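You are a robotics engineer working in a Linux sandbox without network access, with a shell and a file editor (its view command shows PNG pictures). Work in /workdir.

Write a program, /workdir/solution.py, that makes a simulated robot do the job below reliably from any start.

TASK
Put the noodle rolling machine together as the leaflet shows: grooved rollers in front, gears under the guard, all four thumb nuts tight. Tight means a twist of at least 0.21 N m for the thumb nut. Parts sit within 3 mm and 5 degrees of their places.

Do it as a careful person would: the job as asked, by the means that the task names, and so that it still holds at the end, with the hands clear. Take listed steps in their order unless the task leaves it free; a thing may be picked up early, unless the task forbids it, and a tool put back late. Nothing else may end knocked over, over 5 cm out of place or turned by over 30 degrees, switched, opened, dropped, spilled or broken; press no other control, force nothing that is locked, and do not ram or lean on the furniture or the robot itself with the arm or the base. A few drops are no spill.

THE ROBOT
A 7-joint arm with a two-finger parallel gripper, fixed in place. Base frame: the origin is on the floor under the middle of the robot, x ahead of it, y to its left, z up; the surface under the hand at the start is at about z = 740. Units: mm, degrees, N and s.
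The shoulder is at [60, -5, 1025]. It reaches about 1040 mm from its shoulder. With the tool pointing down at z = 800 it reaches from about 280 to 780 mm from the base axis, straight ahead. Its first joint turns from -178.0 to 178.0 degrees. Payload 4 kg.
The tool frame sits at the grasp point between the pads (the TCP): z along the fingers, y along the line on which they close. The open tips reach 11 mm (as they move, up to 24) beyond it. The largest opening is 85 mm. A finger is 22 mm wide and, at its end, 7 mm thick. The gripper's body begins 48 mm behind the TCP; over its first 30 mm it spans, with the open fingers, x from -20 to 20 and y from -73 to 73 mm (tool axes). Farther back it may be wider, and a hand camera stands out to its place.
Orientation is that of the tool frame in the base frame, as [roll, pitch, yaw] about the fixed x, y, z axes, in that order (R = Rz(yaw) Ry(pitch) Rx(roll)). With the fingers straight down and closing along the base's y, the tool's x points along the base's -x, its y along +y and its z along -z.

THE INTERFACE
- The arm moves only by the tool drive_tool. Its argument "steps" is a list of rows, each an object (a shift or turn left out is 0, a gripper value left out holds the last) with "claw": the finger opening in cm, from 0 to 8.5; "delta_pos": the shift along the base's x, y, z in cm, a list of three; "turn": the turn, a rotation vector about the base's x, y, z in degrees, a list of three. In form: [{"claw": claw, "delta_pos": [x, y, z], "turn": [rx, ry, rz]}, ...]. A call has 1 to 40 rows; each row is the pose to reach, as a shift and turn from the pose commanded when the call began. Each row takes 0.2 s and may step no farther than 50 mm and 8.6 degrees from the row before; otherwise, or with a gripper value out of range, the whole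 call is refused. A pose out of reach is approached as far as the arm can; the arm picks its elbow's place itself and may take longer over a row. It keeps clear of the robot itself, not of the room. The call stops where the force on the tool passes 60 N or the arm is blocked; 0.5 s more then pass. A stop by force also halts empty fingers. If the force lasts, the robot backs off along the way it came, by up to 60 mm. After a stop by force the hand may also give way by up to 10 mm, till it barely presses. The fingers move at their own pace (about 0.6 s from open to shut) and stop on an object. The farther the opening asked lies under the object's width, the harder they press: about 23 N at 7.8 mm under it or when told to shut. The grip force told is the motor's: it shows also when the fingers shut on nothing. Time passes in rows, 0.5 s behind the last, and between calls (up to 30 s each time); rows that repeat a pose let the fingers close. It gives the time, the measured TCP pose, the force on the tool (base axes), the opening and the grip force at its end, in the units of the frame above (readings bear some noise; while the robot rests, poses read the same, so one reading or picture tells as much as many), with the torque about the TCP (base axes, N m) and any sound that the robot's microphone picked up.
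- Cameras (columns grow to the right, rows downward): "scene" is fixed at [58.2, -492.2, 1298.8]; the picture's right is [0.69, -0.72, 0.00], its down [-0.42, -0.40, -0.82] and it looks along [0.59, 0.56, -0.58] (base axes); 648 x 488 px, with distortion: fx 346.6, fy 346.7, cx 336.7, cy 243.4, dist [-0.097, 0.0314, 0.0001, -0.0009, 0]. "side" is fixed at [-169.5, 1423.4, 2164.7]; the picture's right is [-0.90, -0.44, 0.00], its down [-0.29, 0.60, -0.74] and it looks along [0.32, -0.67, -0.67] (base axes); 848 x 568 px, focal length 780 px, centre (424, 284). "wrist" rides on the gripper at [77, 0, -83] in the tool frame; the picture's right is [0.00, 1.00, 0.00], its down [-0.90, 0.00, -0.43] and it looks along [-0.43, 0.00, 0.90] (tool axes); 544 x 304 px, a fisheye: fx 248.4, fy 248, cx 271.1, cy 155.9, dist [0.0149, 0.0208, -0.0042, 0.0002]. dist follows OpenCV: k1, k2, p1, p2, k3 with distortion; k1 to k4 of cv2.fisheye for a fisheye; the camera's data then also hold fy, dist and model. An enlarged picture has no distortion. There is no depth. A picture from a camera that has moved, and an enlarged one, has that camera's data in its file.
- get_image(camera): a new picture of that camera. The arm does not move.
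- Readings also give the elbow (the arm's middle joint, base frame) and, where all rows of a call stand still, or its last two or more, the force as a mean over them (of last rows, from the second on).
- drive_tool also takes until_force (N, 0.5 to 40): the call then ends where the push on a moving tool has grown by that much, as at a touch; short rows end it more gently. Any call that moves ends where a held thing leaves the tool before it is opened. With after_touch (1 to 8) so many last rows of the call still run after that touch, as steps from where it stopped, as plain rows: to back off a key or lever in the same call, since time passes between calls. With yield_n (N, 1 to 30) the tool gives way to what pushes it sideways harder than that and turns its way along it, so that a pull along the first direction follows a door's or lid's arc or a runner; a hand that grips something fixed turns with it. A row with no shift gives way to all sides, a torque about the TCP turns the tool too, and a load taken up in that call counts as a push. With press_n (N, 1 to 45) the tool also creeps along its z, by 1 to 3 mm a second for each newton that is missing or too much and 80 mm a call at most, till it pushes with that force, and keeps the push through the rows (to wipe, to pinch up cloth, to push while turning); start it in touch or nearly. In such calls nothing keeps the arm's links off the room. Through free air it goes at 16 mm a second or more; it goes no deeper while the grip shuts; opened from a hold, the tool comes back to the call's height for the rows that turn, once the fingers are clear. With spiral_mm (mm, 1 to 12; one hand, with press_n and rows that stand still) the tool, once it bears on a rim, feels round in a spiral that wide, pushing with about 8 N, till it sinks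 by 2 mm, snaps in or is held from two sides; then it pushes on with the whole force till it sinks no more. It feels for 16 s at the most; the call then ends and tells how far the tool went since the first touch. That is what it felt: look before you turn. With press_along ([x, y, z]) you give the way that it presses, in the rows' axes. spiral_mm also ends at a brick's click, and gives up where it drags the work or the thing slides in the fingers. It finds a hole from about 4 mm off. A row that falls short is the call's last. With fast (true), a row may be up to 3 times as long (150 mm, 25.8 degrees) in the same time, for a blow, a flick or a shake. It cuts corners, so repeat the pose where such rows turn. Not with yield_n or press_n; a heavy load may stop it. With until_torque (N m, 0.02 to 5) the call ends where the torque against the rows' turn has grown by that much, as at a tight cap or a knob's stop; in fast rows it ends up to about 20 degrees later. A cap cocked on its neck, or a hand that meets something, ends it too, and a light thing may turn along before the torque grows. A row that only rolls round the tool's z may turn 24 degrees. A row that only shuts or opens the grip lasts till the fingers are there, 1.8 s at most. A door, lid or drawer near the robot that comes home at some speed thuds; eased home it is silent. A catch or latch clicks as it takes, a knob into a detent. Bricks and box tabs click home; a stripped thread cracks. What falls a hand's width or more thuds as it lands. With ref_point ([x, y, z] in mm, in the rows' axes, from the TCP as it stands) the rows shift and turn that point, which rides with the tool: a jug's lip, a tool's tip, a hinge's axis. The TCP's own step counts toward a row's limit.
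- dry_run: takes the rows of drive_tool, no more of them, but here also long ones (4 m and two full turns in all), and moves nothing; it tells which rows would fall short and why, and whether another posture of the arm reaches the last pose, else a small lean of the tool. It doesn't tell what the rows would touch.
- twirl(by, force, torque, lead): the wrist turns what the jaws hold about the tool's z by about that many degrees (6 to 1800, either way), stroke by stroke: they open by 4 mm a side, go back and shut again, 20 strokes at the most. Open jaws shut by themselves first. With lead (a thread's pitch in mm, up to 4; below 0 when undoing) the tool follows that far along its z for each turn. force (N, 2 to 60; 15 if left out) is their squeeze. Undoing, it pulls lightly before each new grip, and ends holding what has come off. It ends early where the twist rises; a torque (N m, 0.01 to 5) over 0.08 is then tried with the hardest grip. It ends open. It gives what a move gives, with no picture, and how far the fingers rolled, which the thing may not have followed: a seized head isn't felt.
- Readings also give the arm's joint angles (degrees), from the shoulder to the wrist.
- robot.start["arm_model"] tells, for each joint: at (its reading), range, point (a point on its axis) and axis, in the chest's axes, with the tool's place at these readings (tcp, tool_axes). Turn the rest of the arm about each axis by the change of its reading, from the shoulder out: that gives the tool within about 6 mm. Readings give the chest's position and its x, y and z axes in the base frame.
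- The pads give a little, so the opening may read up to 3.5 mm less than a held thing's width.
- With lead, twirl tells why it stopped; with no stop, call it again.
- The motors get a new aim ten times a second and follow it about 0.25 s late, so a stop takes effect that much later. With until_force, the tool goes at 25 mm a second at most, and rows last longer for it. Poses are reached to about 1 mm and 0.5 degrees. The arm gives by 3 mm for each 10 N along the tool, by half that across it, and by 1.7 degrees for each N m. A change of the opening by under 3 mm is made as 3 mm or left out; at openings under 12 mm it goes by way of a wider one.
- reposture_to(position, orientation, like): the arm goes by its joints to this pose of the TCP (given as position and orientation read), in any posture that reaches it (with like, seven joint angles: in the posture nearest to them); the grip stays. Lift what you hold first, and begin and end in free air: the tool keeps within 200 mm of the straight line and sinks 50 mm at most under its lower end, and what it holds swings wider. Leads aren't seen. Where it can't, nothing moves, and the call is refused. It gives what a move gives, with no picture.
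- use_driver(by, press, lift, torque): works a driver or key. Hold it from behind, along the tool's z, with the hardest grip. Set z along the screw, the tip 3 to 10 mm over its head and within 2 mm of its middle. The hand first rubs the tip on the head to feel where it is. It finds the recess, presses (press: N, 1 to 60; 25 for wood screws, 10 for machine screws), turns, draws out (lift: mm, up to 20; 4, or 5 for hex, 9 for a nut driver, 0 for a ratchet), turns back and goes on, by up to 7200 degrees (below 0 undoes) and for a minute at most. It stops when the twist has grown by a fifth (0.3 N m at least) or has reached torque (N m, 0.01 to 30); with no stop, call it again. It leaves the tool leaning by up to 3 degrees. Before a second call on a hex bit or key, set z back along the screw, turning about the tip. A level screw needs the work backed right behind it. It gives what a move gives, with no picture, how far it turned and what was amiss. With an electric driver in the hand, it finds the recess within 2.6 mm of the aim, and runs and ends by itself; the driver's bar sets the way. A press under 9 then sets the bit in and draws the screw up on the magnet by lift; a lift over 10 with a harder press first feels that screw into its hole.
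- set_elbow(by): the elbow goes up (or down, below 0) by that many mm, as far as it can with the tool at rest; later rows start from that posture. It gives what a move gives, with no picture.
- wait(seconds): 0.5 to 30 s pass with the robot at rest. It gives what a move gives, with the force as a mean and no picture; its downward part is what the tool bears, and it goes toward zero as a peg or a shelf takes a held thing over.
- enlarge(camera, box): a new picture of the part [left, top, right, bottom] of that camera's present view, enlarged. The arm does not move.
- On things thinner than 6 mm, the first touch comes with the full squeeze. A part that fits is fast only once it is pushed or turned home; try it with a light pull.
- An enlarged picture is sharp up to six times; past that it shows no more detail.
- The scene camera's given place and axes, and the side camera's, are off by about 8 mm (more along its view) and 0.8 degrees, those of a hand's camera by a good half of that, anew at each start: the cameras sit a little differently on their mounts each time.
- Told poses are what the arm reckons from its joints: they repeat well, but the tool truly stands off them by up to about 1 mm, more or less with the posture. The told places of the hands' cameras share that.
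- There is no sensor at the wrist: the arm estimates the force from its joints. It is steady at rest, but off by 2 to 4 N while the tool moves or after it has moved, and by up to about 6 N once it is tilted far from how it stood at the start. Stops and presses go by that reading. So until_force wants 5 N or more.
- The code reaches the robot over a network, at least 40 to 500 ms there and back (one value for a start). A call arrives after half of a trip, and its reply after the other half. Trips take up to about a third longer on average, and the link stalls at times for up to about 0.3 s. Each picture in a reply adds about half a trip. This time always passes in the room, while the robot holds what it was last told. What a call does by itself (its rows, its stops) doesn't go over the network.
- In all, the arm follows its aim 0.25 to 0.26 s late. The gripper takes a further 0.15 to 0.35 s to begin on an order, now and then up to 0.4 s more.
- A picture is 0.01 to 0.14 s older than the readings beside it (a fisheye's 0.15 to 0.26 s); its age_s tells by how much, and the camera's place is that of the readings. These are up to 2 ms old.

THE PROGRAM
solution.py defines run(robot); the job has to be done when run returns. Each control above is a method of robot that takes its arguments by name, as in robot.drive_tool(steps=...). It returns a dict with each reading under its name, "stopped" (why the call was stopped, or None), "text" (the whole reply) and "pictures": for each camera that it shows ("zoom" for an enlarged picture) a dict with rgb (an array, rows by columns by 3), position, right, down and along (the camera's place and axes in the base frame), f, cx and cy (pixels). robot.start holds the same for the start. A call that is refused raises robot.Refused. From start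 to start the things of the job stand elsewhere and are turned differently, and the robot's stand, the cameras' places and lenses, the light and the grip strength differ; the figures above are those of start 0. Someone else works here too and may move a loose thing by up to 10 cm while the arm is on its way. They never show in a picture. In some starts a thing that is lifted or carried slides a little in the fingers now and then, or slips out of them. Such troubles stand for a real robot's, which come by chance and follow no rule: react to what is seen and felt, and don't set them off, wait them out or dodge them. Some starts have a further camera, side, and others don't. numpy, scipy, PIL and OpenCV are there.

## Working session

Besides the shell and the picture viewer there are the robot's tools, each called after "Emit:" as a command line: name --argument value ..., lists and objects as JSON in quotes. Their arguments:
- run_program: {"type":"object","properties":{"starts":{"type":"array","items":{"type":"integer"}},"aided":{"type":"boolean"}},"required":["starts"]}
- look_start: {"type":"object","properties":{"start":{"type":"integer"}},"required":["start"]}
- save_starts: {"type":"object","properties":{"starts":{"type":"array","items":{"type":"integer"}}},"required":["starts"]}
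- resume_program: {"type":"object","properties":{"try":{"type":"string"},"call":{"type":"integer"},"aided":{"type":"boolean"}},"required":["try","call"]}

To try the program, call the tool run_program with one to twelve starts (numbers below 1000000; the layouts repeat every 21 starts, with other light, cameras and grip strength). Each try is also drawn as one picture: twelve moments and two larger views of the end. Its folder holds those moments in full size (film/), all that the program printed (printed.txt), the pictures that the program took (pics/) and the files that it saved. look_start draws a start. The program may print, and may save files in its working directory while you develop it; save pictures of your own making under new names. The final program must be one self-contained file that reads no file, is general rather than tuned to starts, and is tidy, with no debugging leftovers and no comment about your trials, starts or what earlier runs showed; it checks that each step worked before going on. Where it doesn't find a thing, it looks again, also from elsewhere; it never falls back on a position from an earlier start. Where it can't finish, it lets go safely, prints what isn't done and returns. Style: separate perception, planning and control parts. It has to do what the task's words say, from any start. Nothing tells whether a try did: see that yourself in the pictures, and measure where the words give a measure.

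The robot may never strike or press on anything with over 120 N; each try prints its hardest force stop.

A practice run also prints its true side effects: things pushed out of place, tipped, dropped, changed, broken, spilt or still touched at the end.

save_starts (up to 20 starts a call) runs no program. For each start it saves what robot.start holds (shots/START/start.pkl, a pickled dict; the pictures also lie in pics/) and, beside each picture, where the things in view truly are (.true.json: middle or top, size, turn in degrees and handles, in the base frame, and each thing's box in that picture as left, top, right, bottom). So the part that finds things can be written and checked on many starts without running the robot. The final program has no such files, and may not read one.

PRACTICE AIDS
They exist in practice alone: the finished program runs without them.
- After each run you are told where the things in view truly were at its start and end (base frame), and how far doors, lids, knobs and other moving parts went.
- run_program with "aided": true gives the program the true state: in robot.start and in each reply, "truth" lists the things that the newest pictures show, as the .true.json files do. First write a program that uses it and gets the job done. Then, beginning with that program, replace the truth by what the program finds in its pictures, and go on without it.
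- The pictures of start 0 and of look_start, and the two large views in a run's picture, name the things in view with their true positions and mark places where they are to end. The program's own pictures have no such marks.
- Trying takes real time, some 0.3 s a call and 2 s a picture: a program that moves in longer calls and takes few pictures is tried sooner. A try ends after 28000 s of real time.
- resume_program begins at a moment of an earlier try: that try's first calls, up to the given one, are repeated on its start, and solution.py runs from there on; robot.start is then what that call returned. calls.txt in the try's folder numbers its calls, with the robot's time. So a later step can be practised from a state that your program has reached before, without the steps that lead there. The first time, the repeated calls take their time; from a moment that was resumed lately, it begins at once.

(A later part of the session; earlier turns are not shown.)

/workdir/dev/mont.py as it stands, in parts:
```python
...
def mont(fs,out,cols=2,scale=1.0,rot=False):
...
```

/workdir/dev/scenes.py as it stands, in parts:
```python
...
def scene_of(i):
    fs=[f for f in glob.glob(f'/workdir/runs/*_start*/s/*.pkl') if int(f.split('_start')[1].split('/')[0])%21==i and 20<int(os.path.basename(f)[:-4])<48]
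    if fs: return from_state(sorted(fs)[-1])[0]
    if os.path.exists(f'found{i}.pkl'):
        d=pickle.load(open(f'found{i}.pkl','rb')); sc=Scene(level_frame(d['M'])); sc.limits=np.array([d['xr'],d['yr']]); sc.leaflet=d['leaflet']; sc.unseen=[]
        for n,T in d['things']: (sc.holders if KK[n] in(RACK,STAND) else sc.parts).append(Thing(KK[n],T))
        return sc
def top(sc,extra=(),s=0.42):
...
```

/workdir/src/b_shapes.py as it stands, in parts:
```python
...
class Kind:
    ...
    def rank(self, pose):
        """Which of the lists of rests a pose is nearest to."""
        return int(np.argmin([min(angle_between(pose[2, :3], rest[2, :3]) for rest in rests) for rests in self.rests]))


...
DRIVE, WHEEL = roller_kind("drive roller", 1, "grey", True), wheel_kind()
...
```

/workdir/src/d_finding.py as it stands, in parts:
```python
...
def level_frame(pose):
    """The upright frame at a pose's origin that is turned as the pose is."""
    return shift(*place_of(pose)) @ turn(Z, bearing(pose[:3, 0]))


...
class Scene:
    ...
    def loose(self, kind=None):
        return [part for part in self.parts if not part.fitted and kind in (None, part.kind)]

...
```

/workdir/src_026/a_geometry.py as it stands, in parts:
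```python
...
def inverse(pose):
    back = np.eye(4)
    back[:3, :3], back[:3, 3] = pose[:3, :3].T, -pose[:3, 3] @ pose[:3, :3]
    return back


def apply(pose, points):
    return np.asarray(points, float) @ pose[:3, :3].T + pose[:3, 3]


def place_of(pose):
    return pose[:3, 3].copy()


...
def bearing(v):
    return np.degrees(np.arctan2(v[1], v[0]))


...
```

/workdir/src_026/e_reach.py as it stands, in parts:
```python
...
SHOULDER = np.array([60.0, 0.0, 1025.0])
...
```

Emit:
run_program --starts '[0,4,6,14,15,17,18]' --aided true

```text
start 0: the program ran to its end; ended at 1490 s after 654 calls; force stops 0; side effects: none; picture: runs/027_start0/film.png
truly, at the start (base frame, mm): side frame middle [635.0, -28.0, 787.0], turned -11.0 degrees; clamp bar middle [347.0, 63.0, 746.0], turned -21.0 degrees; side frame middle [646.0, -184.0, 787.0], turned 87.0 degrees; clamp bar middle [461.0, -146.0, 746.0], turned 86.0 degrees; grooved roller middle [346.0, 389.0, 764.0], turned -107.0 degrees; grooved roller middle [405.0, 370.0, 764.0], turned -107.0 degrees; smooth roller middle [464.0, 352.0, 764.0], turned -107.0 degrees; drive roller middle [528.0, 348.0, 764.0], turned -107.0 degrees; bearing block middle [373.0, -408.0, 751.0], turned 129.0 degrees; bearing block middle [464.0, -305.0, 751.0], turned -123.0 degrees; bearing block middle [314.0, -76.0, 751.0], turned -69.0 degrees; bearing block middle [598.0, -304.0, 751.0], turned -157.0 degrees; gear guard middle [566.0, -238.0, 786.0], turned -90.0 degrees; feed table middle [747.0, 487.0, 771.0], turned -39.0 degrees; hand wheel middle [852.0, 386.0, 782.0], turned -55.0 degrees; thumb nut middle [314.0, -213.0, 747.0], turned -48.0 degrees
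truly, at the end (base frame, mm): side frame middle [500.0, 21.0, 801.0], turned -90.0 degrees; clamp bar middle [499.0, 21.0, 854.0], turned -89.0 degrees; side frame middle [500.0, 179.0, 801.0], turned 90.0 degrees; clamp bar middle [500.0, 179.0, 854.0], turned 90.0 degrees; grooved roller middle [470.0, 96.0, 788.0], turned -90.0 degrees; grooved roller middle [471.0, 97.0, 819.0], turned -90.0 degrees; smooth roller middle [530.0, 97.0, 788.0], turned -90.0 degrees; drive roller middle [530.0, 112.0, 819.0], turned -90.0 degrees; bearing block middle [531.0, 179.0, 836.0], turned 90.0 degrees; bearing block middle [471.0, 179.0, 836.0], turned -90.0 degrees; bearing block middle [530.0, 21.0, 836.0], turned -90.0 degrees; bearing block middle [470.0, 21.0, 836.0], turned -90.0 degrees; gear guard middle [499.0, -10.0, 800.0], turned -90.0 degrees; feed table middle [578.0, 100.0, 785.0], turned 90.0 degrees; hand wheel middle [530.0, 223.0, 819.0], turned -90.0 degrees; thumb nut middle [566.0, 21.0, 868.0], turned 51.0 degrees
calib 8 8 [ -0.73 -15.72  18.42   0.54  -0.35  -0.32 -10.87   2.59  -2.41  -0.54   0.07   0.21] rms 1.02
calib 8 8 [-0.    0.01  0.03  0.    0.    0.03 -0.13  0.01  0.02 -0.    0.02 -0.03] rms 0.97
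Trying again: the drive roller slipped out of the fingers.
Trying again: the bearing block slipped out of the fingers.
Trying again: the hand wheel isn't where it was.

start 4: the program ran to its end; ended at 1473 s after 647 calls; force stops 0; side effects: none; picture: runs/027_start4/film.png
truly, at the start (base frame, mm): side frame middle [541.0, 345.0, 787.0], turned -36.0 degrees; clamp bar middle [391.0, 246.0, 746.0], turned -137.0 degrees; side frame middle [621.0, 341.0, 787.0], turned -45.0 degrees; clamp bar middle [452.0, 261.0, 746.0], turned 49.0 degrees; grooved roller middle [25.0, 598.0, 764.0], turned -44.0 degrees; grooved roller middle [67.0, 643.0, 764.0], turned -44.0 degrees; smooth roller middle [110.0, 688.0, 764.0], turned -44.0 degrees; drive roller middle [142.0, 743.0, 764.0], turned -44.0 degrees; bearing block middle [644.0, 214.0, 751.0], turned 54.0 degrees; bearing block middle [627.0, 271.0, 751.0], turned -5.0 degrees; bearing block middle [462.0, 570.0, 751.0], turned 117.0 degrees; bearing block middle [351.0, 222.0, 751.0], turned -11.0 degrees; gear guard middle [718.0, 292.0, 786.0], turned -170.0 degrees; feed table middle [233.0, 866.0, 771.0], turned -160.0 degrees; hand wheel middle [420.0, 611.0, 782.0], turned -126.0 degrees; thumb nut middle [484.0, 166.0, 747.0], turned -50.0 degrees
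truly, at the end (base frame, mm): side frame middle [410.0, 439.0, 801.0], turned -45.0 degrees; clamp bar middle [408.0, 439.0, 854.0], turned -45.0 degrees; side frame middle [298.0, 551.0, 801.0], turned -45.0 degrees; clamp bar middle [297.0, 551.0, 854.0], turned 135.0 degrees; grooved roller middle [335.0, 471.0, 819.0], turned -45.0 degrees; grooved roller middle [335.0, 471.0, 788.0], turned -45.0 degrees; smooth roller middle [378.0, 513.0, 788.0], turned -45.0 degrees; drive roller middle [368.0, 524.0, 819.0], turned -45.0 degrees; bearing block middle [320.0, 572.0, 836.0], turned 135.0 degrees; bearing block middle [277.0, 529.0, 836.0], turned -45.0 degrees; bearing block middle [431.0, 461.0, 836.0], turned 135.0 degrees; bearing block middle [388.0, 418.0, 836.0], turned -45.0 degrees; gear guard middle [431.0, 418.0, 800.0], turned -45.0 degrees; feed table middle [408.0, 549.0, 785.0], turned -45.0 degrees; hand wheel middle [290.0, 603.0, 819.0], turned -45.0 degrees; thumb nut middle [456.0, 486.0, 868.0], turned 99.0 degrees
calib 8 8 [-0.42  8.11  7.5   0.33 -0.57 -0.96  0.24  3.39  3.11 -0.25  0.02  0.28] rms 1.34
calib 8 8 [ 0.04  0.14 -0.05  0.06 -0.   -0.1   0.15 -0.26  0.09 -0.05 -0.03  0.11] rms 1.23
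Trying again: the bearing block slipped out of the fingers.
Trying again: the grasp on the thumb nut failed.

start 6: the program ran to its end; ended at 1330 s after 563 calls; force stops 0; side effects: none; picture: runs/027_start6/film.png
truly, at the start (base frame, mm): side frame middle [446.0, -495.0, 787.0], turned 102.0 degrees; clamp bar middle [188.0, -317.0, 746.0], turned -46.0 degrees; side frame middle [297.0, -513.0, 787.0], turned -128.0 degrees; clamp bar middle [235.0, -406.0, 746.0], turned -56.0 degrees; grooved roller middle [569.0, 19.0, 764.0], turned -137.0 degrees; grooved roller middle [611.0, -27.0, 764.0], turned -137.0 degrees; smooth roller middle [653.0, -73.0, 764.0], turned -137.0 degrees; drive roller middle [706.0, -108.0, 764.0], turned -137.0 degrees; bearing block middle [18.0, -518.0, 751.0], turned -15.0 degrees; bearing block middle [145.0, -571.0, 751.0], turned 70.0 degrees; bearing block middle [328.0, -238.0, 751.0], turned -105.0 degrees; bearing block middle [218.0, -593.0, 751.0], turned 3.0 degrees; gear guard middle [402.0, -691.0, 786.0], turned 121.0 degrees; feed table middle [897.0, -236.0, 771.0], turned 38.0 degrees; hand wheel middle [766.0, -219.0, 786.0], turned -135.0 degrees; thumb nut middle [129.0, -431.0, 747.0], turned -116.0 degrees
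truly, at the end (base frame, mm): side frame middle [439.0, -338.0, 801.0], turned 45.0 degrees; clamp bar middle [440.0, -339.0, 854.0], turned -135.0 degrees; side frame middle [551.0, -227.0, 801.0], turned -135.0 degrees; clamp bar middle [552.0, -227.0, 854.0], turned -135.0 degrees; grooved roller middle [471.0, -264.0, 788.0], turned -135.0 degrees; grooved roller middle [471.0, -265.0, 819.0], turned -135.0 degrees; smooth roller middle [513.0, -307.0, 788.0], turned -135.0 degrees; drive roller middle [525.0, -296.0, 820.0], turned -135.0 degrees; bearing block middle [418.0, -317.0, 836.0], turned 45.0 degrees; bearing block middle [572.0, -249.0, 836.0], turned 45.0 degrees; bearing block middle [461.0, -360.0, 836.0], turned 45.0 degrees; bearing block middle [530.0, -205.0, 836.0], turned 44.0 degrees; gear guard middle [446.0, -674.0, 754.0], turned 128.0 degrees; feed table middle [550.0, -337.0, 785.0], turned -135.0 degrees; hand wheel middle [766.0, -219.0, 786.0], turned -135.0 degrees; thumb nut middle [486.0, -385.0, 868.0], turned -73.0 degrees
calib 8 8 [ 1.19  9.77  9.35  0.3   0.42 -0.21 -0.11  0.4  -6.87 -0.22  0.16  0.03] rms 1.25
calib 8 8 [-0.01  0.    0.02 -0.    0.01  0.01 -0.04 -0.02 -0.02 -0.    0.01 -0.01] rms 1.26
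Trying again: the gear guard slipped out of the fingers.
END gear guard Impasse('no way is found to fetch the gear guard')

start 14: the program ran to its end; ended at 1659 s after 639 calls; force stops 0; side effects: none; picture: runs/027_start14/film.png
truly, at the start (base frame, mm): side frame middle [673.0, -66.0, 787.0], turned -69.0 degrees; clamp bar middle [550.0, -364.0, 746.0], turned -68.0 degrees; side frame middle [755.0, -296.0, 787.0], turned 113.0 degrees; clamp bar middle [545.0, -140.0, 746.0], turned -95.0 degrees; grooved roller middle [452.0, 510.0, 764.0], turned -104.0 degrees; grooved roller middle [512.0, 495.0, 764.0], turned -104.0 degrees; smooth roller middle [572.0, 479.0, 764.0], turned -104.0 degrees; drive roller middle [636.0, 479.0, 764.0], turned -104.0 degrees; bearing block middle [574.0, -199.0, 751.0], turned 2.0 degrees; bearing block middle [439.0, -353.0, 751.0], turned -71.0 degrees; bearing block middle [464.0, 147.0, 751.0], turned 138.0 degrees; bearing block middle [427.0, -144.0, 751.0], turned -63.0 degrees; gear guard middle [700.0, -187.0, 786.0], turned -67.0 degrees; feed table middle [881.0, 449.0, 771.0], turned -151.0 degrees; hand wheel middle [752.0, 213.0, 754.0], turned 160.0 degrees; thumb nut middle [439.0, -220.0, 747.0], turned -111.0 degrees
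truly, at the end (base frame, mm): side frame middle [600.0, 229.0, 801.0], turned -90.0 degrees; clamp bar middle [601.0, 71.0, 854.0], turned 90.0 degrees; side frame middle [600.0, 71.0, 801.0], turned -90.0 degrees; clamp bar middle [599.0, 230.0, 854.0], turned -90.0 degrees; grooved roller middle [570.0, 146.0, 788.0], turned -90.0 degrees; grooved roller middle [570.0, 145.0, 819.0], turned -90.0 degrees; smooth roller middle [630.0, 146.0, 788.0], turned -90.0 degrees; drive roller middle [629.0, 161.0, 819.0], turned -90.0 degrees; bearing block middle [570.0, 229.0, 836.0], turned 90.0 degrees; bearing block middle [630.0, 229.0, 836.0], turned -90.0 degrees; bearing block middle [630.0, 71.0, 836.0], turned -89.0 degrees; bearing block middle [570.0, 71.0, 836.0], turned -89.0 degrees; gear guard middle [600.0, 41.0, 800.0], turned -90.0 degrees; feed table middle [678.0, 151.0, 785.0], turned 89.0 degrees; hand wheel middle [630.0, 272.0, 819.0], turned -90.0 degrees; thumb nut middle [666.0, 71.0, 868.0], turned -45.0 degrees
calib 8 8 [ 6.49 -5.54 -9.   -0.8  -0.05  0.46  3.22  2.41 -2.04 -0.26 -0.18 -0.05] rms 2.07
calib 8 8 [-0.02  0.06 -0.32 -0.   -0.01 -0.02  0.13 -0.28  0.39 -0.04 -0.02  0.03] rms 1.68
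Trying again: the clamp bar slipped out of the fingers.
Trying again: the hand wheel slipped out of the fingers.

start 15: the program ran to its end; ended at 552 s after 289 calls; force stops 0; side effects: none; picture: runs/027_start15/film.png
truly, at the start (base frame, mm): side frame middle [567.0, 360.0, 787.0], turned -77.0 degrees; clamp bar middle [293.0, 343.0, 746.0], turned -134.0 degrees; side frame middle [702.0, 218.0, 787.0], turned -142.0 degrees; clamp bar middle [429.0, 231.0, 746.0], turned 69.0 degrees; grooved roller middle [29.0, 612.0, 764.0], turned -57.0 degrees; grooved roller middle [81.0, 646.0, 764.0], turned -57.0 degrees; smooth roller middle [133.0, 680.0, 764.0], turned -57.0 degrees; drive roller middle [176.0, 727.0, 764.0], turned -57.0 degrees; bearing block middle [615.0, 207.0, 751.0], turned 134.0 degrees; bearing block middle [643.0, 99.0, 751.0], turned -44.0 degrees; bearing block middle [493.0, 277.0, 751.0], turned -171.0 degrees; bearing block middle [449.0, 105.0, 751.0], turned 121.0 degrees; gear guard middle [751.0, 407.0, 786.0], turned -63.0 degrees; feed table middle [238.0, 873.0, 771.0], turned 117.0 degrees; hand wheel middle [250.0, 560.0, 782.0], turned 139.0 degrees; thumb nut middle [494.0, 133.0, 747.0], turned -53.0 degrees
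truly, at the end (base frame, mm): side frame middle [567.0, 360.0, 787.0], turned -77.0 degrees; clamp bar middle [293.0, 343.0, 746.0], turned -134.0 degrees; side frame middle [702.0, 218.0, 787.0], turned -142.0 degrees; clamp bar middle [429.0, 231.0, 746.0], turned 69.0 degrees; grooved roller middle [29.0, 612.0, 764.0], turned -57.0 degrees; grooved roller middle [81.0, 646.0, 764.0], turned -57.0 degrees; smooth roller middle [133.0, 680.0, 764.0], turned -57.0 degrees; drive roller middle [176.0, 727.0, 764.0], turned -57.0 degrees; bearing block middle [598.0, -4.0, 751.0], turned 0.0 degrees; bearing block middle [618.0, 59.0, 751.0], turned 180.0 degrees; bearing block middle [493.0, 277.0, 751.0], turned -171.0 degrees; bearing block middle [449.0, 105.0, 751.0], turned 121.0 degrees; gear guard middle [751.0, 407.0, 786.0], turned -63.0 degrees; feed table middle [238.0, 873.0, 771.0], turned 117.0 degrees; hand wheel middle [250.0, 560.0, 782.0], turned 139.0 degrees; thumb nut middle [494.0, 133.0, 747.0], turned -53.0 degrees
calib 8 8 [ 4.8   5.58  4.03  0.32 -0.36 -0.18  3.71 -0.89  3.66  0.25 -0.33 -0.05] rms 0.84
calib 8 8 [ 0.   -0.    0.   -0.01 -0.   -0.    0.02  0.01  0.    0.   -0.    0.  ] rms 0.81
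END left frame Impasse("the left frame couldn't be fitted")

start 17: the program ran to its end; ended at 1581 s after 645 calls; force stops 0; side effects: none; picture: runs/027_start17/film.png
truly, at the start (base frame, mm): side frame middle [562.0, 394.0, 787.0], turned -56.0 degrees; clamp bar middle [433.0, 193.0, 746.0], turned 49.0 degrees; side frame middle [605.0, 345.0, 787.0], turned -44.0 degrees; clamp bar middle [425.0, 300.0, 746.0], turned 64.0 degrees; grooved roller middle [47.0, 588.0, 764.0], turned -34.0 degrees; grooved roller middle [82.0, 639.0, 764.0], turned -34.0 degrees; smooth roller middle [116.0, 691.0, 764.0], turned -34.0 degrees; drive roller middle [138.0, 751.0, 764.0], turned -34.0 degrees; bearing block middle [289.0, 381.0, 751.0], turned 133.0 degrees; bearing block middle [771.0, 260.0, 751.0], turned -21.0 degrees; bearing block middle [318.0, 294.0, 751.0], turned -170.0 degrees; bearing block middle [624.0, 53.0, 751.0], turned -58.0 degrees; gear guard middle [765.0, 418.0, 786.0], turned 28.0 degrees; feed table middle [311.0, 641.0, 771.0], turned 63.0 degrees; hand wheel middle [196.0, 784.0, 782.0], turned 164.0 degrees; thumb nut middle [505.0, 203.0, 747.0], turned -31.0 degrees
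truly, at the end (base frame, mm): side frame middle [297.0, 551.0, 801.0], turned -45.0 degrees; clamp bar middle [410.0, 440.0, 854.0], turned 135.0 degrees; side frame middle [409.0, 440.0, 801.0], turned -45.0 degrees; clamp bar middle [297.0, 551.0, 854.0], turned 135.0 degrees; grooved roller middle [335.0, 471.0, 788.0], turned -45.0 degrees; grooved roller middle [335.0, 470.0, 819.0], turned -45.0 degrees; smooth roller middle [377.0, 514.0, 788.0], turned -45.0 degrees; drive roller middle [366.0, 524.0, 819.0], turned -45.0 degrees; bearing block middle [318.0, 572.0, 836.0], turned 135.0 degrees; bearing block middle [430.0, 461.0, 836.0], turned -45.0 degrees; bearing block middle [387.0, 418.0, 836.0], turned -45.0 degrees; bearing block middle [277.0, 530.0, 836.0], turned -45.0 degrees; gear guard middle [430.0, 419.0, 800.0], turned -45.0 degrees; feed table middle [408.0, 550.0, 785.0], turned -47.0 degrees; hand wheel middle [287.0, 602.0, 819.0], turned -45.0 degrees; thumb nut middle [344.0, 598.0, 868.0], turned 100.0 degrees
calib 8 8 [ 3.48 -5.97 13.09 -0.2   0.39  0.23  0.21 -1.32 -9.44 -0.01  0.22  0.42] rms 1.33
calib 8 8 [-0.03 -0.02 -0.16 -0.01  0.    0.   -0.1  -0.08  0.17 -0.01  0.01 -0.  ] rms 0.87

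start 18: the program ran to its end; ended at 1479 s after 662 calls; force stops 0; side effects: none; picture: runs/027_start18/film.png
truly, at the start (base frame, mm): side frame middle [578.0, 22.0, 787.0], turned 139.0 degrees; clamp bar middle [348.0, -44.0, 746.0], turned -16.0 degrees; side frame middle [582.0, -101.0, 787.0], turned -96.0 degrees; clamp bar middle [287.0, -55.0, 746.0], turned 178.0 degrees; grooved roller middle [346.0, 453.0, 764.0], turned -93.0 degrees; grooved roller middle [408.0, 450.0, 764.0], turned -93.0 degrees; smooth roller middle [470.0, 447.0, 764.0], turned -93.0 degrees; drive roller middle [533.0, 460.0, 764.0], turned -93.0 degrees; bearing block middle [435.0, -125.0, 751.0], turned -148.0 degrees; bearing block middle [644.0, 185.0, 751.0], turned -50.0 degrees; bearing block middle [456.0, -343.0, 751.0], turned -137.0 degrees; bearing block middle [358.0, 180.0, 751.0], turned -160.0 degrees; gear guard middle [542.0, -248.0, 786.0], turned 141.0 degrees; feed table middle [672.0, 598.0, 771.0], turned 90.0 degrees; hand wheel middle [623.0, 333.0, 782.0], turned 162.0 degrees; thumb nut middle [338.0, -158.0, 747.0], turned -16.0 degrees
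truly, at the end (base frame, mm): side frame middle [499.0, 279.0, 801.0], turned 90.0 degrees; clamp bar middle [500.0, 279.0, 854.0], turned -90.0 degrees; side frame middle [500.0, 121.0, 801.0], turned -90.0 degrees; clamp bar middle [500.0, 121.0, 854.0], turned -90.0 degrees; grooved roller middle [470.0, 196.0, 788.0], turned -90.0 degrees; grooved roller middle [470.0, 196.0, 819.0], turned -90.0 degrees; smooth roller middle [531.0, 197.0, 788.0], turned -90.0 degrees; drive roller middle [529.0, 212.0, 820.0], turned -90.0 degrees; bearing block middle [530.0, 121.0, 837.0], turned -90.0 degrees; bearing block middle [469.0, 279.0, 836.0], turned -90.0 degrees; bearing block middle [529.0, 279.0, 837.0], turned -90.0 degrees; bearing block middle [470.0, 121.0, 836.0], turned -92.0 degrees; gear guard middle [499.0, 92.0, 800.0], turned -90.0 degrees; feed table middle [577.0, 200.0, 785.0], turned 90.0 degrees; hand wheel middle [529.0, 322.0, 819.0], turned -90.0 degrees; thumb nut middle [566.0, 121.0, 868.0], turned 74.0 degrees
calib 5 8 [  4.13 -34.6   -0.49  -0.79  -0.32  -0.06  -2.69  -2.79   2.61  -0.17   0.26  -0.12] rms 9.54
calib 8 8 [-0.14 -0.37 -0.58 -0.02 -0.   -0.37  0.86 -0.17  0.46 -0.   -0.1   0.37] rms 0.83
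Trying again: the grasp on the clamp bar failed.
Trying again: the hand wheel slipped out of the fingers.
Trying again: the hand wheel isn't where it was.
```

```bash
cd /workdir/dev; python sumlog.py odd 027
```

```text
== 027_start0
141 drive roller (528,347) w32 l0: s0.70/0.2 c31.5 <148 SETBACK the drive roller slipped out of the fingers> <153 found drive roller [528 347 763] 0 False m79> <164 found drive roller [527 347 763] 0 False m85> <164 review [528 347 813] missing []>
242 rear right block (315,-75) w25 l15: s0.94/1.1 c25.2 <249 SETBACK the bearing block slipped out of the fingers> <255 found bearing block [305 -80 750] 0 False m95> <255 review [314 -75 781] missing []>
521 feed table BENCH feed table (747,486) w3 l30: s0.86/0.3 c3.3 h0.89/15.0[-5.9, -0.2, 13.8, 3.4, 1.9, 0.0] p-2.8 s0.92/4.7[4.7, -0.2, -0.7, 0.0, -0.1, 1.4]
593 hand wheel BENCH hand wheel (852,385) w16 l37 sk-30: s0.93/2.0 c15.9 h0.98/2.1 p-0.6 s0.14/7.5[-1.8, -2.1, 7.0, -8.5, -0.6, 2.8] <610 SETBACK the hand wheel isn't where it was> <616 found hand wheel [ 554 -162 780] 0 False m94> <616 review [ 553 -190 781] missing []>
616 hand wheel (554,-163) w16 l6: s0.85/1.8 c15.9 h0.92/0.5 p-0.3 home15.9 p-0.2 p-0.2 i0.76/0.2 <649 ALL DONE> TRUTH n=17 bias [ 0.1  0.  -0. ] []
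== 027_start14
38 left frame BENCH hand wheel (752,213) w24 l15: s0.88/0.8 c23.9 h0.95/0.9 p-1.1 s0.83/2.4
273 right bar (550,-365) w18 l0: s0.97/0.7 c17.9 <281 SETBACK the clamp bar slipped out of the fingers> <287 found clamp bar [ 548 -368 745] 0 False m85> <287 review [ 545 -341 845] missing []>
414 front right nut (510,-242) w29 l0: s0.88/1.4 c28.5 h1.02/0.4 p8.6 felt p-0.2 k-8 k11 k10 k10 i0.84/0.3
531 feed table BENCH feed table (880,449) w53 l45: s0.83/2.0 c52.8 h1.05/1.8 p-1.3 s0.86/1.7
568 gear guard (700,-187) w19 l0: s0.88/0.4 c18.6 h1.05/0.6 p-0.4 p-1.2 i0.97/2.2[-2.2, -0.1, -0.0, -0.0, -0.0, -0.1]
594 hand wheel (445,338) w16 l68: s0.82/1.8 c16.0 <602 SETBACK the hand wheel slipped out of the fingers> <608 found hand wheel [441 355 753] 2 False m97> <608 review [445 337 864] missing []>
608 hand wheel (442,355) w16 l68: s0.83/1.1 c16.0 h0.96/2.5[2.4, -0.4, -0.2, -0.1, -2.9, 0.1] p0.2 home16.0 p-0.1 p-0.1 i0.81/0.6 <634 ALL DONE> TRUTH n=16 bias [-0.1 -0.3  0.1] [('gear guard', [-0.5, 2.3, -0.3])]
== 027_start15
42 left frame BENCH bearing block (616,207) w25 l0: s0.99/0.6 c25.2 h1.08/2.1 p1.9 s0.99/1.5
57 left frame BENCH bearing block (644,100) w25 l0: s0.97/0.8 c25.2 h1.08/1.0 p0.8 s0.98/0.9
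73 left frame BENCH thumb nut (596,133) w29 l0: s0.91/0.8 c28.8 h1.04/0.2 p0.1 s0.91/0.8
87 left frame BENCH thumb nut (618,146) w29 l0: s0.90/0.3 c28.8 h1.04/0.5 p0.5 s0.92/0.3
103 left frame BENCH thumb nut (619,146) w29 l0: s0.92/0.1 c28.8 h1.05/0.5 p0.9 s0.92/1.0
119 left frame BENCH thumb nut (619,147) w29 l0: s0.91/0.4 c28.8 h1.03/0.5 p0.6 s0.90/0.5
135 left frame BENCH thumb nut (619,146) w29 l0: s0.93/0.1 c28.8 h1.04/0.4 p0.5 s0.89/0.8
151 left frame BENCH thumb nut (620,146) w29 l0: s0.91/0.2 c28.8 h1.03/0.5 p0.5 s0.90/1.3
167 left frame BENCH thumb nut (618,147) w29 l0: s0.92/0.3 c28.8 h1.04/0.5 p0.6 s0.91/1.0
183 left frame BENCH thumb nut (619,147) w29 l0: s0.90/0.3 c28.8 h1.05/0.3 p0.5 s0.88/0.7
199 left frame BENCH thumb nut (618,146) w29 l0: s0.91/0.5 c28.8 h1.03/0.4 p0.7 s0.90/1.1
214 left frame BENCH thumb nut (620,146) w29 l0: s0.92/0.3 c28.8 h1.04/0.5 p0.5 s0.90/0.7
228 left frame BENCH thumb nut (619,146) w29 l0: s0.89/0.3 c28.8 h1.04/0.6 p0.6 s0.91/0.6
242 left frame BENCH thumb nut (619,146) w29 l0: s0.92/0.2 c28.8 h1.05/0.5 p4.0 s0.93/1.2
256 left frame BENCH thumb nut (619,145) w29 l0: s0.93/0.3 c28.0 h1.03/0.4 p0.6 s0.95/0.6
270 left frame BENCH thumb nut (619,146) w29 l0: s0.94/0.3 c28.0 h1.04/0.4 p0.4 s0.94/0.8 <284 Traceback (most recent call last):> !!raise Impasse(f"the {seat.name} couldn't be fitted") !!<run_path>.Impasse: the left frame couldn't be fitted TRUTH n=16 bias [ -56.8 -164.1  -45.6] [('right frame', [567.0, 360.0, 787.0]), ('right bar', [293.0, 343.0, 746.0]), ('right frame', [702.0, 218.0, 787.0]), ('right bar', [429.0, 231.0, 746.0]), ('lower front roller', [29.0, 612.0, 764.0]), ('lower front roller', [81.0, 646.0, 764.0]), ('lower rear roller', [133.0, 680.0, 764.0]), ('drive roller', [176.0, 727.0, 764.0]), ('front right block',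 [598.0, -4.0, 751.0]), ('front right block', [618.0, 59.0, 751.0]), ('front right block', [493.0, 277.0, 751.0]), ('front right block', [449.0, 105.0, 751.0]), ('gear guard', [751.0, 407.0, 786.0]), ('feed table', [238.0, 873.0, 771.0]), ('hand wheel', [250.0, 
== 027_start17
41 left frame BENCH feed table (310,640) w53 l0: s0.86/0.7 c52.8 h1.01/0.4 p-0.9 s0.90/1.7
118 lower rear roller (115,690) w32 l0: s0.90/0.8 c31.5 h0.93/0.7 p1.6 i0.96/2.0[2.0, -0.3, 0.2, 0.0, 0.0, 0.1] home31.5 p-0.4 p-0.4 i0.90/0.6
524 feed table BENCH feed table (-107,745) w53 l15: s0.96/0.6 c52.8 h1.00/0.8 p-1.7 s0.75/0.7
561 gear guard BENCH gear guard (764,418) w19 l35 sk-42: s0.97/0.7 c19.2 h1.01/0.7 p-0.0 s0.96/1.2
575 gear guard (552,173) w19 l0: s0.99/0.9 c18.9 h0.96/0.6 p0.1 p-1.2 i0.98/2.7[-2.6, 0.7, 0.0, -0.0, -0.0, 0.3]
604 hand wheel (194,784) w16 l22: s0.85/2.2 c16.1 h0.95/1.8 p-0.0 home16.1 p-0.5 p-0.5 i0.87/0.7 <640 ALL DONE> TRUTH n=16 bias [ 0.5 -0.1  0.2] [('gear guard', [0.4, 2.9, -0.0])]
== 027_start18
 <43 survey: missing [('bearing block', 1)]>
259 left bar (347,-44) w18 l15: s0.94/1.1 c0.0 <267 SETBACK the grasp on the clamp bar failed> <273 found clamp bar [400 -43 746] 0 False m83> <273 review [347 -44 746] missing []>
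311 front left nut (424,-275) w29 l0: s0.90/0.7 c28.8 h1.01/0.5 p8.5 felt p-0.2 k9 k5 k6 k5 i0.82/0.1
519 feed table BENCH feed table (672,596) w53 l45: s0.85/1.4 c52.7 h0.86/1.7 p1.9 s0.89/0.7
556 gear guard (540,-248) w19 l0: s0.89/0.6 c19.2 h1.03/0.4 p-0.0 p-1.6 i0.99/3.0[-2.9, -0.6, -0.0, 0.0, -0.0, 0.1]
593 hand wheel BENCH hand wheel (622,332) w24 l37: s0.92/1.4 c22.9 <600 SETBACK the hand wheel slipped out of the fingers> <606 found hand wheel [612 350 754] 2 False m97> <606 review [622 332 816] missing []>
606 hand wheel BENCH hand wheel (612,351) w24 l13: s0.91/0.2 c23.9 h0.94/0.6 p-0.9 s0.03/6.1[0.9, -3.1, -5.1, 0.9, 4.1, -2.1] <621 SETBACK the hand wheel isn't where it was> <627 found hand wheel [ 614 -120 783] 0 False m87> <627 review [558 -85 782 ] missing []>
627 hand wheel (614,-120) w16 l1: s0.90/1.7 c16.1 h1.00/1.3 p-0.9 home16.1 p-0.3 p-0.3 i0.79/1.0 <657 ALL DONE> TRUTH n=16 bias [ 0.5  0.7 -0.4] [('lower rear roller', [1.2, 1.0, 0.9]), ('gear guard', [-0.8, 3.3, -0.2])]
== 027_start4
42 left frame (620,341) w18 l0: s0.90/0.6 c17.9 h0.82/6.9[-0.2, 0.3, 6.9, -0.3, -0.4, 0.3] p-0.1 i0.94/0.3
82 lower front roller (66,643) w32 l0: s0.76/0.7 c31.7 h0.93/4.0[2.3, 0.1, 3.2, -0.2, 0.0, 0.3] p0.6 i0.89/0.6
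211 rear right block BENCH hand wheel (420,611) w16 l5: s0.87/0.8 c16.0 h0.93/1.2 p-1.4 s0.86/5.7[0.3, 5.2, 2.2, 8.2, -0.3, 0.4]
228 rear right block (462,570) w25 l0: s0.94/0.4 c25.3 <235 SETBACK the bearing block slipped out of the fingers> <241 found bearing block [461 571 750] 0 False m86> <241 review [460 570 837] missing []>
300 front left nut (558,233) w29 l0: s0.95/0.5 c0.0 <309 SETBACK the grasp on the thumb nut failed> <315 found thumb nut [500 278 747] 0 False m90> <315 review [557 232 747] missing []>
529 feed table BENCH feed table (232,866) w3 l30: s0.78/0.6 c2.9 h1.06/3.0[-0.9, 0.6, 2.8, 0.8, -0.2, 0.3] p-2.5 s0.78/1.2
581 gear guard (718,293) w19 l20: s0.89/1.0 c18.9 h0.99/0.4 p-0.5 p-0.8 i0.94/2.2[-1.7, 1.3, 0.2, -0.0, -0.1, -0.1]
612 hand wheel (571,51) w16 l7: s0.88/1.5 c16.0 h0.97/0.8 p-1.0 home16.0 p-0.7 p-0.7 i0.83/1.0 <642 ALL DONE> TRUTH n=16 bias [ 0.3 -0.6  0.4] [('gear guard', [0.6, 2.1, 0.1])]
== 027_start6
131 upper front roller (612,-27) w32 l0: s0.81/1.1 c31.7 h1.01/3.7[-2.2, 0.0, 3.0, -0.2, 0.1, 0.1] p-0.4 i0.83/0.6
152 drive roller (706,-109) w32 l0: s0.56/1.1[0.7, 0.8, -0.1, 0.0, 0.0, -0.9] c31.7 h0.98/1.2 p1.4 i0.82/1.4
328 rear left nut (90,-491) w29 l0: s0.86/0.9 c28.3 h1.03/1.9 p4.0 felt p-0.7 k8 k-8 k-7 k-10 i0.86/0.4
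382 front right nut (71,-581) w29 l0: s0.89/1.0 c28.3 h1.03/0.1 p9.2 felt p0.0 k-5 k11 k10 k9 i0.85/0.5
500 feed table BENCH feed table (897,-236) w3 l30: s0.73/0.2 c2.9 h0.94/2.5[0.8, 0.3, 2.3, 1.4, -3.6, -0.7] p-1.8 s0.78/2.1
543 gear guard BENCH gear guard (402,-692) w19 l35 sk30: s1.00/0.7 c18.7 <551 SETBACK the gear guard slipped out of the fingers> <558 found gear guard [ 446 -674 753] 2 False m92> <558 review [ 363 -637 855] missing []> <558 Traceback (most recent call last):> !!raise Impasse(f"no way is found to fetch the {seat.name}") !!<run_path>.Impasse: no way is found to fetch the gear guard TRUTH n=16 bias [-0.3  0.5  0.4] [('gear guard', [446.0, -674.0, 754.0]), ('hand wheel', [766.0, -219.0, 786.0])]
```

```bash
cd /workdir/runs; for s in 0 4 14 17 18; do echo == $s; grep guard 027_start$s/track.txt; awk '/gear guard <-.*seat/{f=1} /hand wheel <-/{f=0} f' 027_start$s/log.txt | cut -c1-200; done
```

```text
== 0
582 gear guard [-0.6 -2.9  2. ] -90.0
583 gear guard [ 0.4 -4.9  2. ] -90.0
585 gear guard [ 0.4 -5.9  2. ] -90.0
586 gear guard [-0.6 -4.9  2. ] -90.0
588 gear guard [-0.6 -4.9  1. ] -90.0
590 gear guard [-0.6 -3.9  1. ] -90.0
591 gear guard [-0.6 -1.9  1. ] -90.0
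592 gear guard [-0.6  1.1 -0. ] -90.0
[559] gear guard <- gear guard [ 566.13 -238.45  785.97] seat w 18.8 32.8 lean 0 skew 0 t 1325.7
[562]   see gear guard 0.97 [ 0.17 -0.35 -0.01 -0.04 -0.05 -0.01]
[564]   at grasp [-0.47 -0.32  0.25  0.    0.14 -0.36] None
[565]   closed 18.9 22.7 [-0.57 -0.32  0.15  0.    0.14 -0.36] [-0.6 -0.5 -0.2]
[568]   hold 0.93 [ 0.05  0.13  2.15  0.82 -0.21  0.13] width 18.9 F [ 1.5 -1.8 -3.2]
[569]   machine [-0.17 -0.05  0.15 -0.11 -0.08 -0.21]
[576]   aimed [ 0.75 -0.27 -0.11 -0.44 -0.21 -0.06]
[582]     push left 0.2 off [ 0.26 -0.23 -0.22] F [ 0.9 -0.5 -2.5] None
[590]     push left 0.0 off [-0.35 -2.8   0.21] F [ 0.8 -0.4 -0.3] row 5: force
[593]   inspect 0.90 [-0.57  0.13  0.05 -0.    0.   -0.65]
== 4
602 gear guard [-0.5 -4.1  2.5] -45.0
603 gear guard [ 0.9 -5.6  3.5] -45.0
604 gear guard [ 0.2 -6.3  2.5] -45.0
605 gear guard [ 0.9 -5.6  2.5] -45.0
607 gear guard [ 0.2 -4.8  3.5] -45.0
608 gear guard [ 0.2 -4.8  2.5] -45.0
609 gear guard [ 0.9 -5.6  2.5] -45.0
610 gear guard [ 0.9 -2.7  1.5] -45.0
611 gear guard [0.9 1.5 0.5] -45.0
[581] gear guard <- gear guard [717.88 292.74 785.65] seat w 18.8 32.8 lean 20 skew 0 t 1369.5
[584]   see gear guard 0.89 [ 0.21 -0.93 -0.28  0.02  0.   -0.14]
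[586]   at grasp [-0.42  0.07 -0.08  0.19  0.17 -0.  ] None
[587]   closed 18.9 23.3 [-0.47 -0.03 -0.27  0.19  0.17 -0.  ] [-0.9 -0.8 -1.1]
[590]   hold 0.99 [-0.41 -0.11  0.06 -0.14  0.05  0.09] width 18.9 F [-1.1  1.1 -2.4]
[591]   machine [-0.64  0.18 -0.79 -0.08 -0.03 -0.13]
[597]   aimed [ 0.28 -0.14  0.64  0.2  -0.07  0.09]
[602]     push left -0.5 off [-0.7  -0.16  0.78] F [ 0.1  1.9 -1.6] None
[609]     push left -0.8 off [ 0.71 -1.1   0.68] F [-1.3  1.1  0.2] row 4: force
[612]   inspect 0.94 [-1.74  1.32  0.17 -0.   -0.05 -0.08]
== 14
585 gear guard [-0.7 -4.   1.8] -89.0
586 gear guard [ 0.3 -5.   3.8] -90.0
588 gear guard [-0.7 -6.   1.8] -90.0
589 gear guard [-0.7 -6.   3.8] -90.0
590 gear guard [-0.7 -5.   2.8] -89.0
591 gear guard [ 0.3 -5.   1.8] -89.0
592 gear guard [-0.7 -4.   0.8] -90.0
593 gear guard [-0.7  2.  -0.2] -90.0
[568] gear guard <- gear guard [ 699.85 -186.61  785.99] seat w 18.8 32.8 lean 0 skew 0 t 1516.4
[571]   see gear guard 0.88 [ 0.07 -0.38 -0.05 -0.02 -0.02 -0.08]
[573]   at grasp [ 0.16 -0.51  0.12  0.01 -0.26 -0.04] None
[574]   closed 18.6 37.2 [ 0.07 -0.55 -0.58  0.01 -0.16 -0.04] [ 1.1 -0.5  0.8]
[577]   hold 1.05 [ 0.38 -0.48 -0.05 -0.25  0.24  0.13] width 18.6 F [-0.2 -1.  -0.3]
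[578]   machine [-0.1   0.45 -0.69 -0.    0.01  0.3 ]
[583]   aimed [ 0.06 -0.13  0.25  0.3   0.16 -0.12]
[585]     push left -0.4 off [-0.3  -0.23  0.41] F [ 1.8 -0.3 -0.6] None
[591]     push left -1.2 off [-0.11 -0.04  1.2 ] F [0.1 0.2 3.9] None
[594]   inspect 0.97 [-2.16 -0.14 -0.03 -0.01 -0.02 -0.12]
== 17
594 gear guard [ 0.9 -4.3  3.2] -45.0
595 gear guard [-0.5 -5.7  3.2] -45.0
596 gear guard [ 1.6 -6.5  2.2] -45.0
597 gear guard [ 0.2 -6.5  4.2] -45.0
598 gear guard [ 0.9 -5.7  4.2] -45.0
599 gear guard [-0.5 -5.7  3.2] -45.0
600 gear guard [ 1.6 -5.   4.2] -45.0
601 gear guard [ 1.6 -5.   2.2] -45.0
602 gear guard [ 0.9 -2.9  1.2] -45.0
603 gear guard [0.9 2.7 0.2] -45.0
[575] gear guard <- gear guard [552.04 172.73 785.61] seat w 18.8 32.8 lean 0 skew 0 t 1456.5
[579]   see gear guard 0.99 [ 0.22 -0.91 -0.01 -0.05 -0.07 -0.09]
[581]   at grasp [-0.21  0.25 -0.41  0.2   0.13 -0.16] None
[582]   closed 18.9 32.4 [-0.11  0.34 -0.71  0.    0.13 -0.16] [2.  0.7 1.2]
[585]   hold 0.96 [ 0.2  -0.08 -0.51  0.25 -0.16  0.23] width 18.9 F [ 1.5  0.  -0.6]
[586]   machine [ 0.11  0.21  0.1  -0.02  0.    0.13]
[591]   aimed [-0.12 -0.76 -0.19  0.16 -0.04  0.02]
[594]     push left 0.1 off [-0.14  0.07 -0.14] F [ 1.3  0.9 -1.3] None
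[601]     push left -1.2 off [ 0.43 -0.97  1.27] F [1.9 0.4 2.1] None
[604]   inspect 0.98 [-2.63  0.68  0.03 -0.01 -0.03  0.34]
== 18
582 gear guard [-0.3 -2.1  2.4] -90.0
583 gear guard [-0.3 -4.1  3.4] -90.0
584 gear guard [ 0.7 -4.1  1.4] -90.0
585 gear guard [-0.3 -5.1  3.4] -90.0
586 gear guard [-0.3 -4.1  2.4] -90.0
587 gear guard [ 0.7 -3.1  2.4] -90.0
588 gear guard [-0.3 -4.1  3.4] -90.0
589 gear guard [-0.3 -4.1  2.4] -90.0
590 gear guard [-0.3 -4.1  1.4] -90.0
591 gear guard [-0.3 -2.1  0.4] -90.0
592 gear guard [-0.3  3.9 -0.6] -90.0
[556] gear guard <- gear guard [ 540.32 -247.83  786.59] seat w 18.8 32.8 lean 0 skew 0 t 1291.2
[560]   see gear guard 0.89 [-0.51 -0.2  -0.1  -0.04 -0.02  0.07]
[562]   at grasp [-0.1   0.46  0.66  0.04  0.15 -0.15] None
[563]   closed 19.2 26.4 [ 0.1  -0.09  0.36  0.04  0.15  0.35] [ 0.1 -1.6  0.7]
[567]   hold 1.03 [ 0.32 -0.07 -0.17 -0.11 -0.13 -0.17] width 18.9 F [-1.  -1.1 -1.4]
[568]   machine [-0.09  0.29  0.06  0.02 -0.08  0.03]
[575]   aimed [ 0.33 -0.36 -0.49  0.06  0.23  0.09]
[582]     push left -0.0 off [-0.45  0.02  0.05] F [-1.2 -1.  -1.8] None
[590]     push left -1.6 off [-0.45 -0.02  1.56] F [-0.1 -1.6 -0.2] None
[593]   inspect 0.99 [-2.92 -0.61 -0.04  0.   -0.    0.09]
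```

View /workdir/runs/027_start18/film.png

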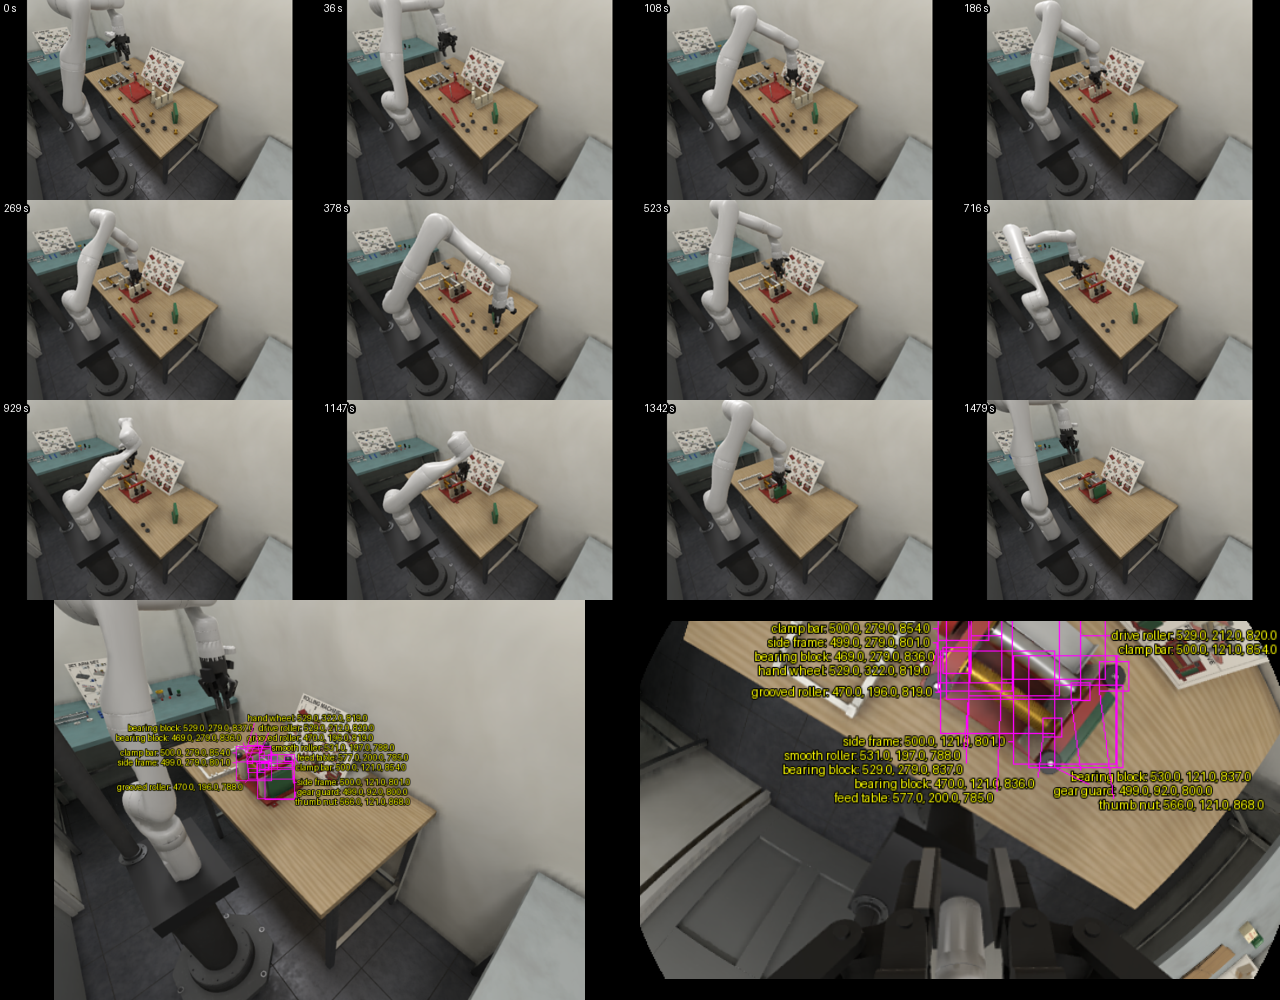

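```bash
cd /workdir/dev; export OMP_NUM_THREADS=1; cat ed.py; cat > t_19.py <<'E'
from scenes import *
for i in (19,14):
    sc=scene_of(i)
    w=sc.loose(WHEEL)[0]
    print(i,'machine',place_of(sc.machine),bearing(sc.machine[:3,0]),'wheel',w.middle,'bench xy',apply(inverse(sc.bench),place_of(w.pose)),'axis',w.pose[:3,0],'z',w.pose[:3,2],'rank',WHEEL.rank(w.pose),'r',np.linalg.norm((w.middle-SHOULDER)[:2]))
    print('leaflet',apply(inverse(sc.bench),place_of(sc.leaflet)), apply(inverse(level_frame(sc.leaflet)),w.middle))
    print([(h.kind.name,apply(inverse(sc.bench),h.middle)) for h in sc.holders])
ims=[top(scene_of(19),s=0.7)]
mont(ims,'/workdir/pics/a.png',1)
E
python t_19.py; ls /workdir/shots/19/pics; ls /workdir/runs | grep start19
```

```text
def sub(f,a,b,n=1):
    f='/workdir/'+f; s=open(f).read(); assert a in s,(f,a); open(f,'w').write(s.replace(a,b,n))
def between(f,a,b,new):
    f='/workdir/'+f; s=open(f).read(); i=s.index(a); j=s.index(b,i) if b else len(s); open(f,'w').write(s[:i]+new+s[j:])
19 machine [601.03 199.46 754.05] -0.2172005608004282 wheel [963.57 429.07 782.41] bench xy [356.46 220.48  41.65] axis [-0.45 -0.89 -0.06] z [ 0.67 -0.29 -0.68] rank 0 r 1000.270214176198
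leaflet [193.19 -10.16   2.51] [168.49 241.14  39.84]
[('roller rack', array([-41.61, 307.02,  14.91])), ('wheel stand', array([144.2 , 225.16,  10.26]))]
14 machine [600.07 150.2  753.97] 0.29256649512156924 wheel [751.9  212.52 754.2 ] bench xy [147.53  63.43  24.87] axis [-0.39  0.16  0.91] z [ 0.88 -0.2   0.42] rank 2 r 723.8035659032605
leaflet [201.52 -50.69   0.95] [-49.49 112.18  13.29]
[('roller rack', array([-54.15, 341.64,  14.98])), ('wheel stand', array([145.55, 224.92,  10.24]))]
000_scene.json
000_scene.png
000_scene.true.json
000_side.json
000_side.png
000_side.true.json
000_wrist.json
000_wrist.png
000_wrist.true.json
009_start19
```

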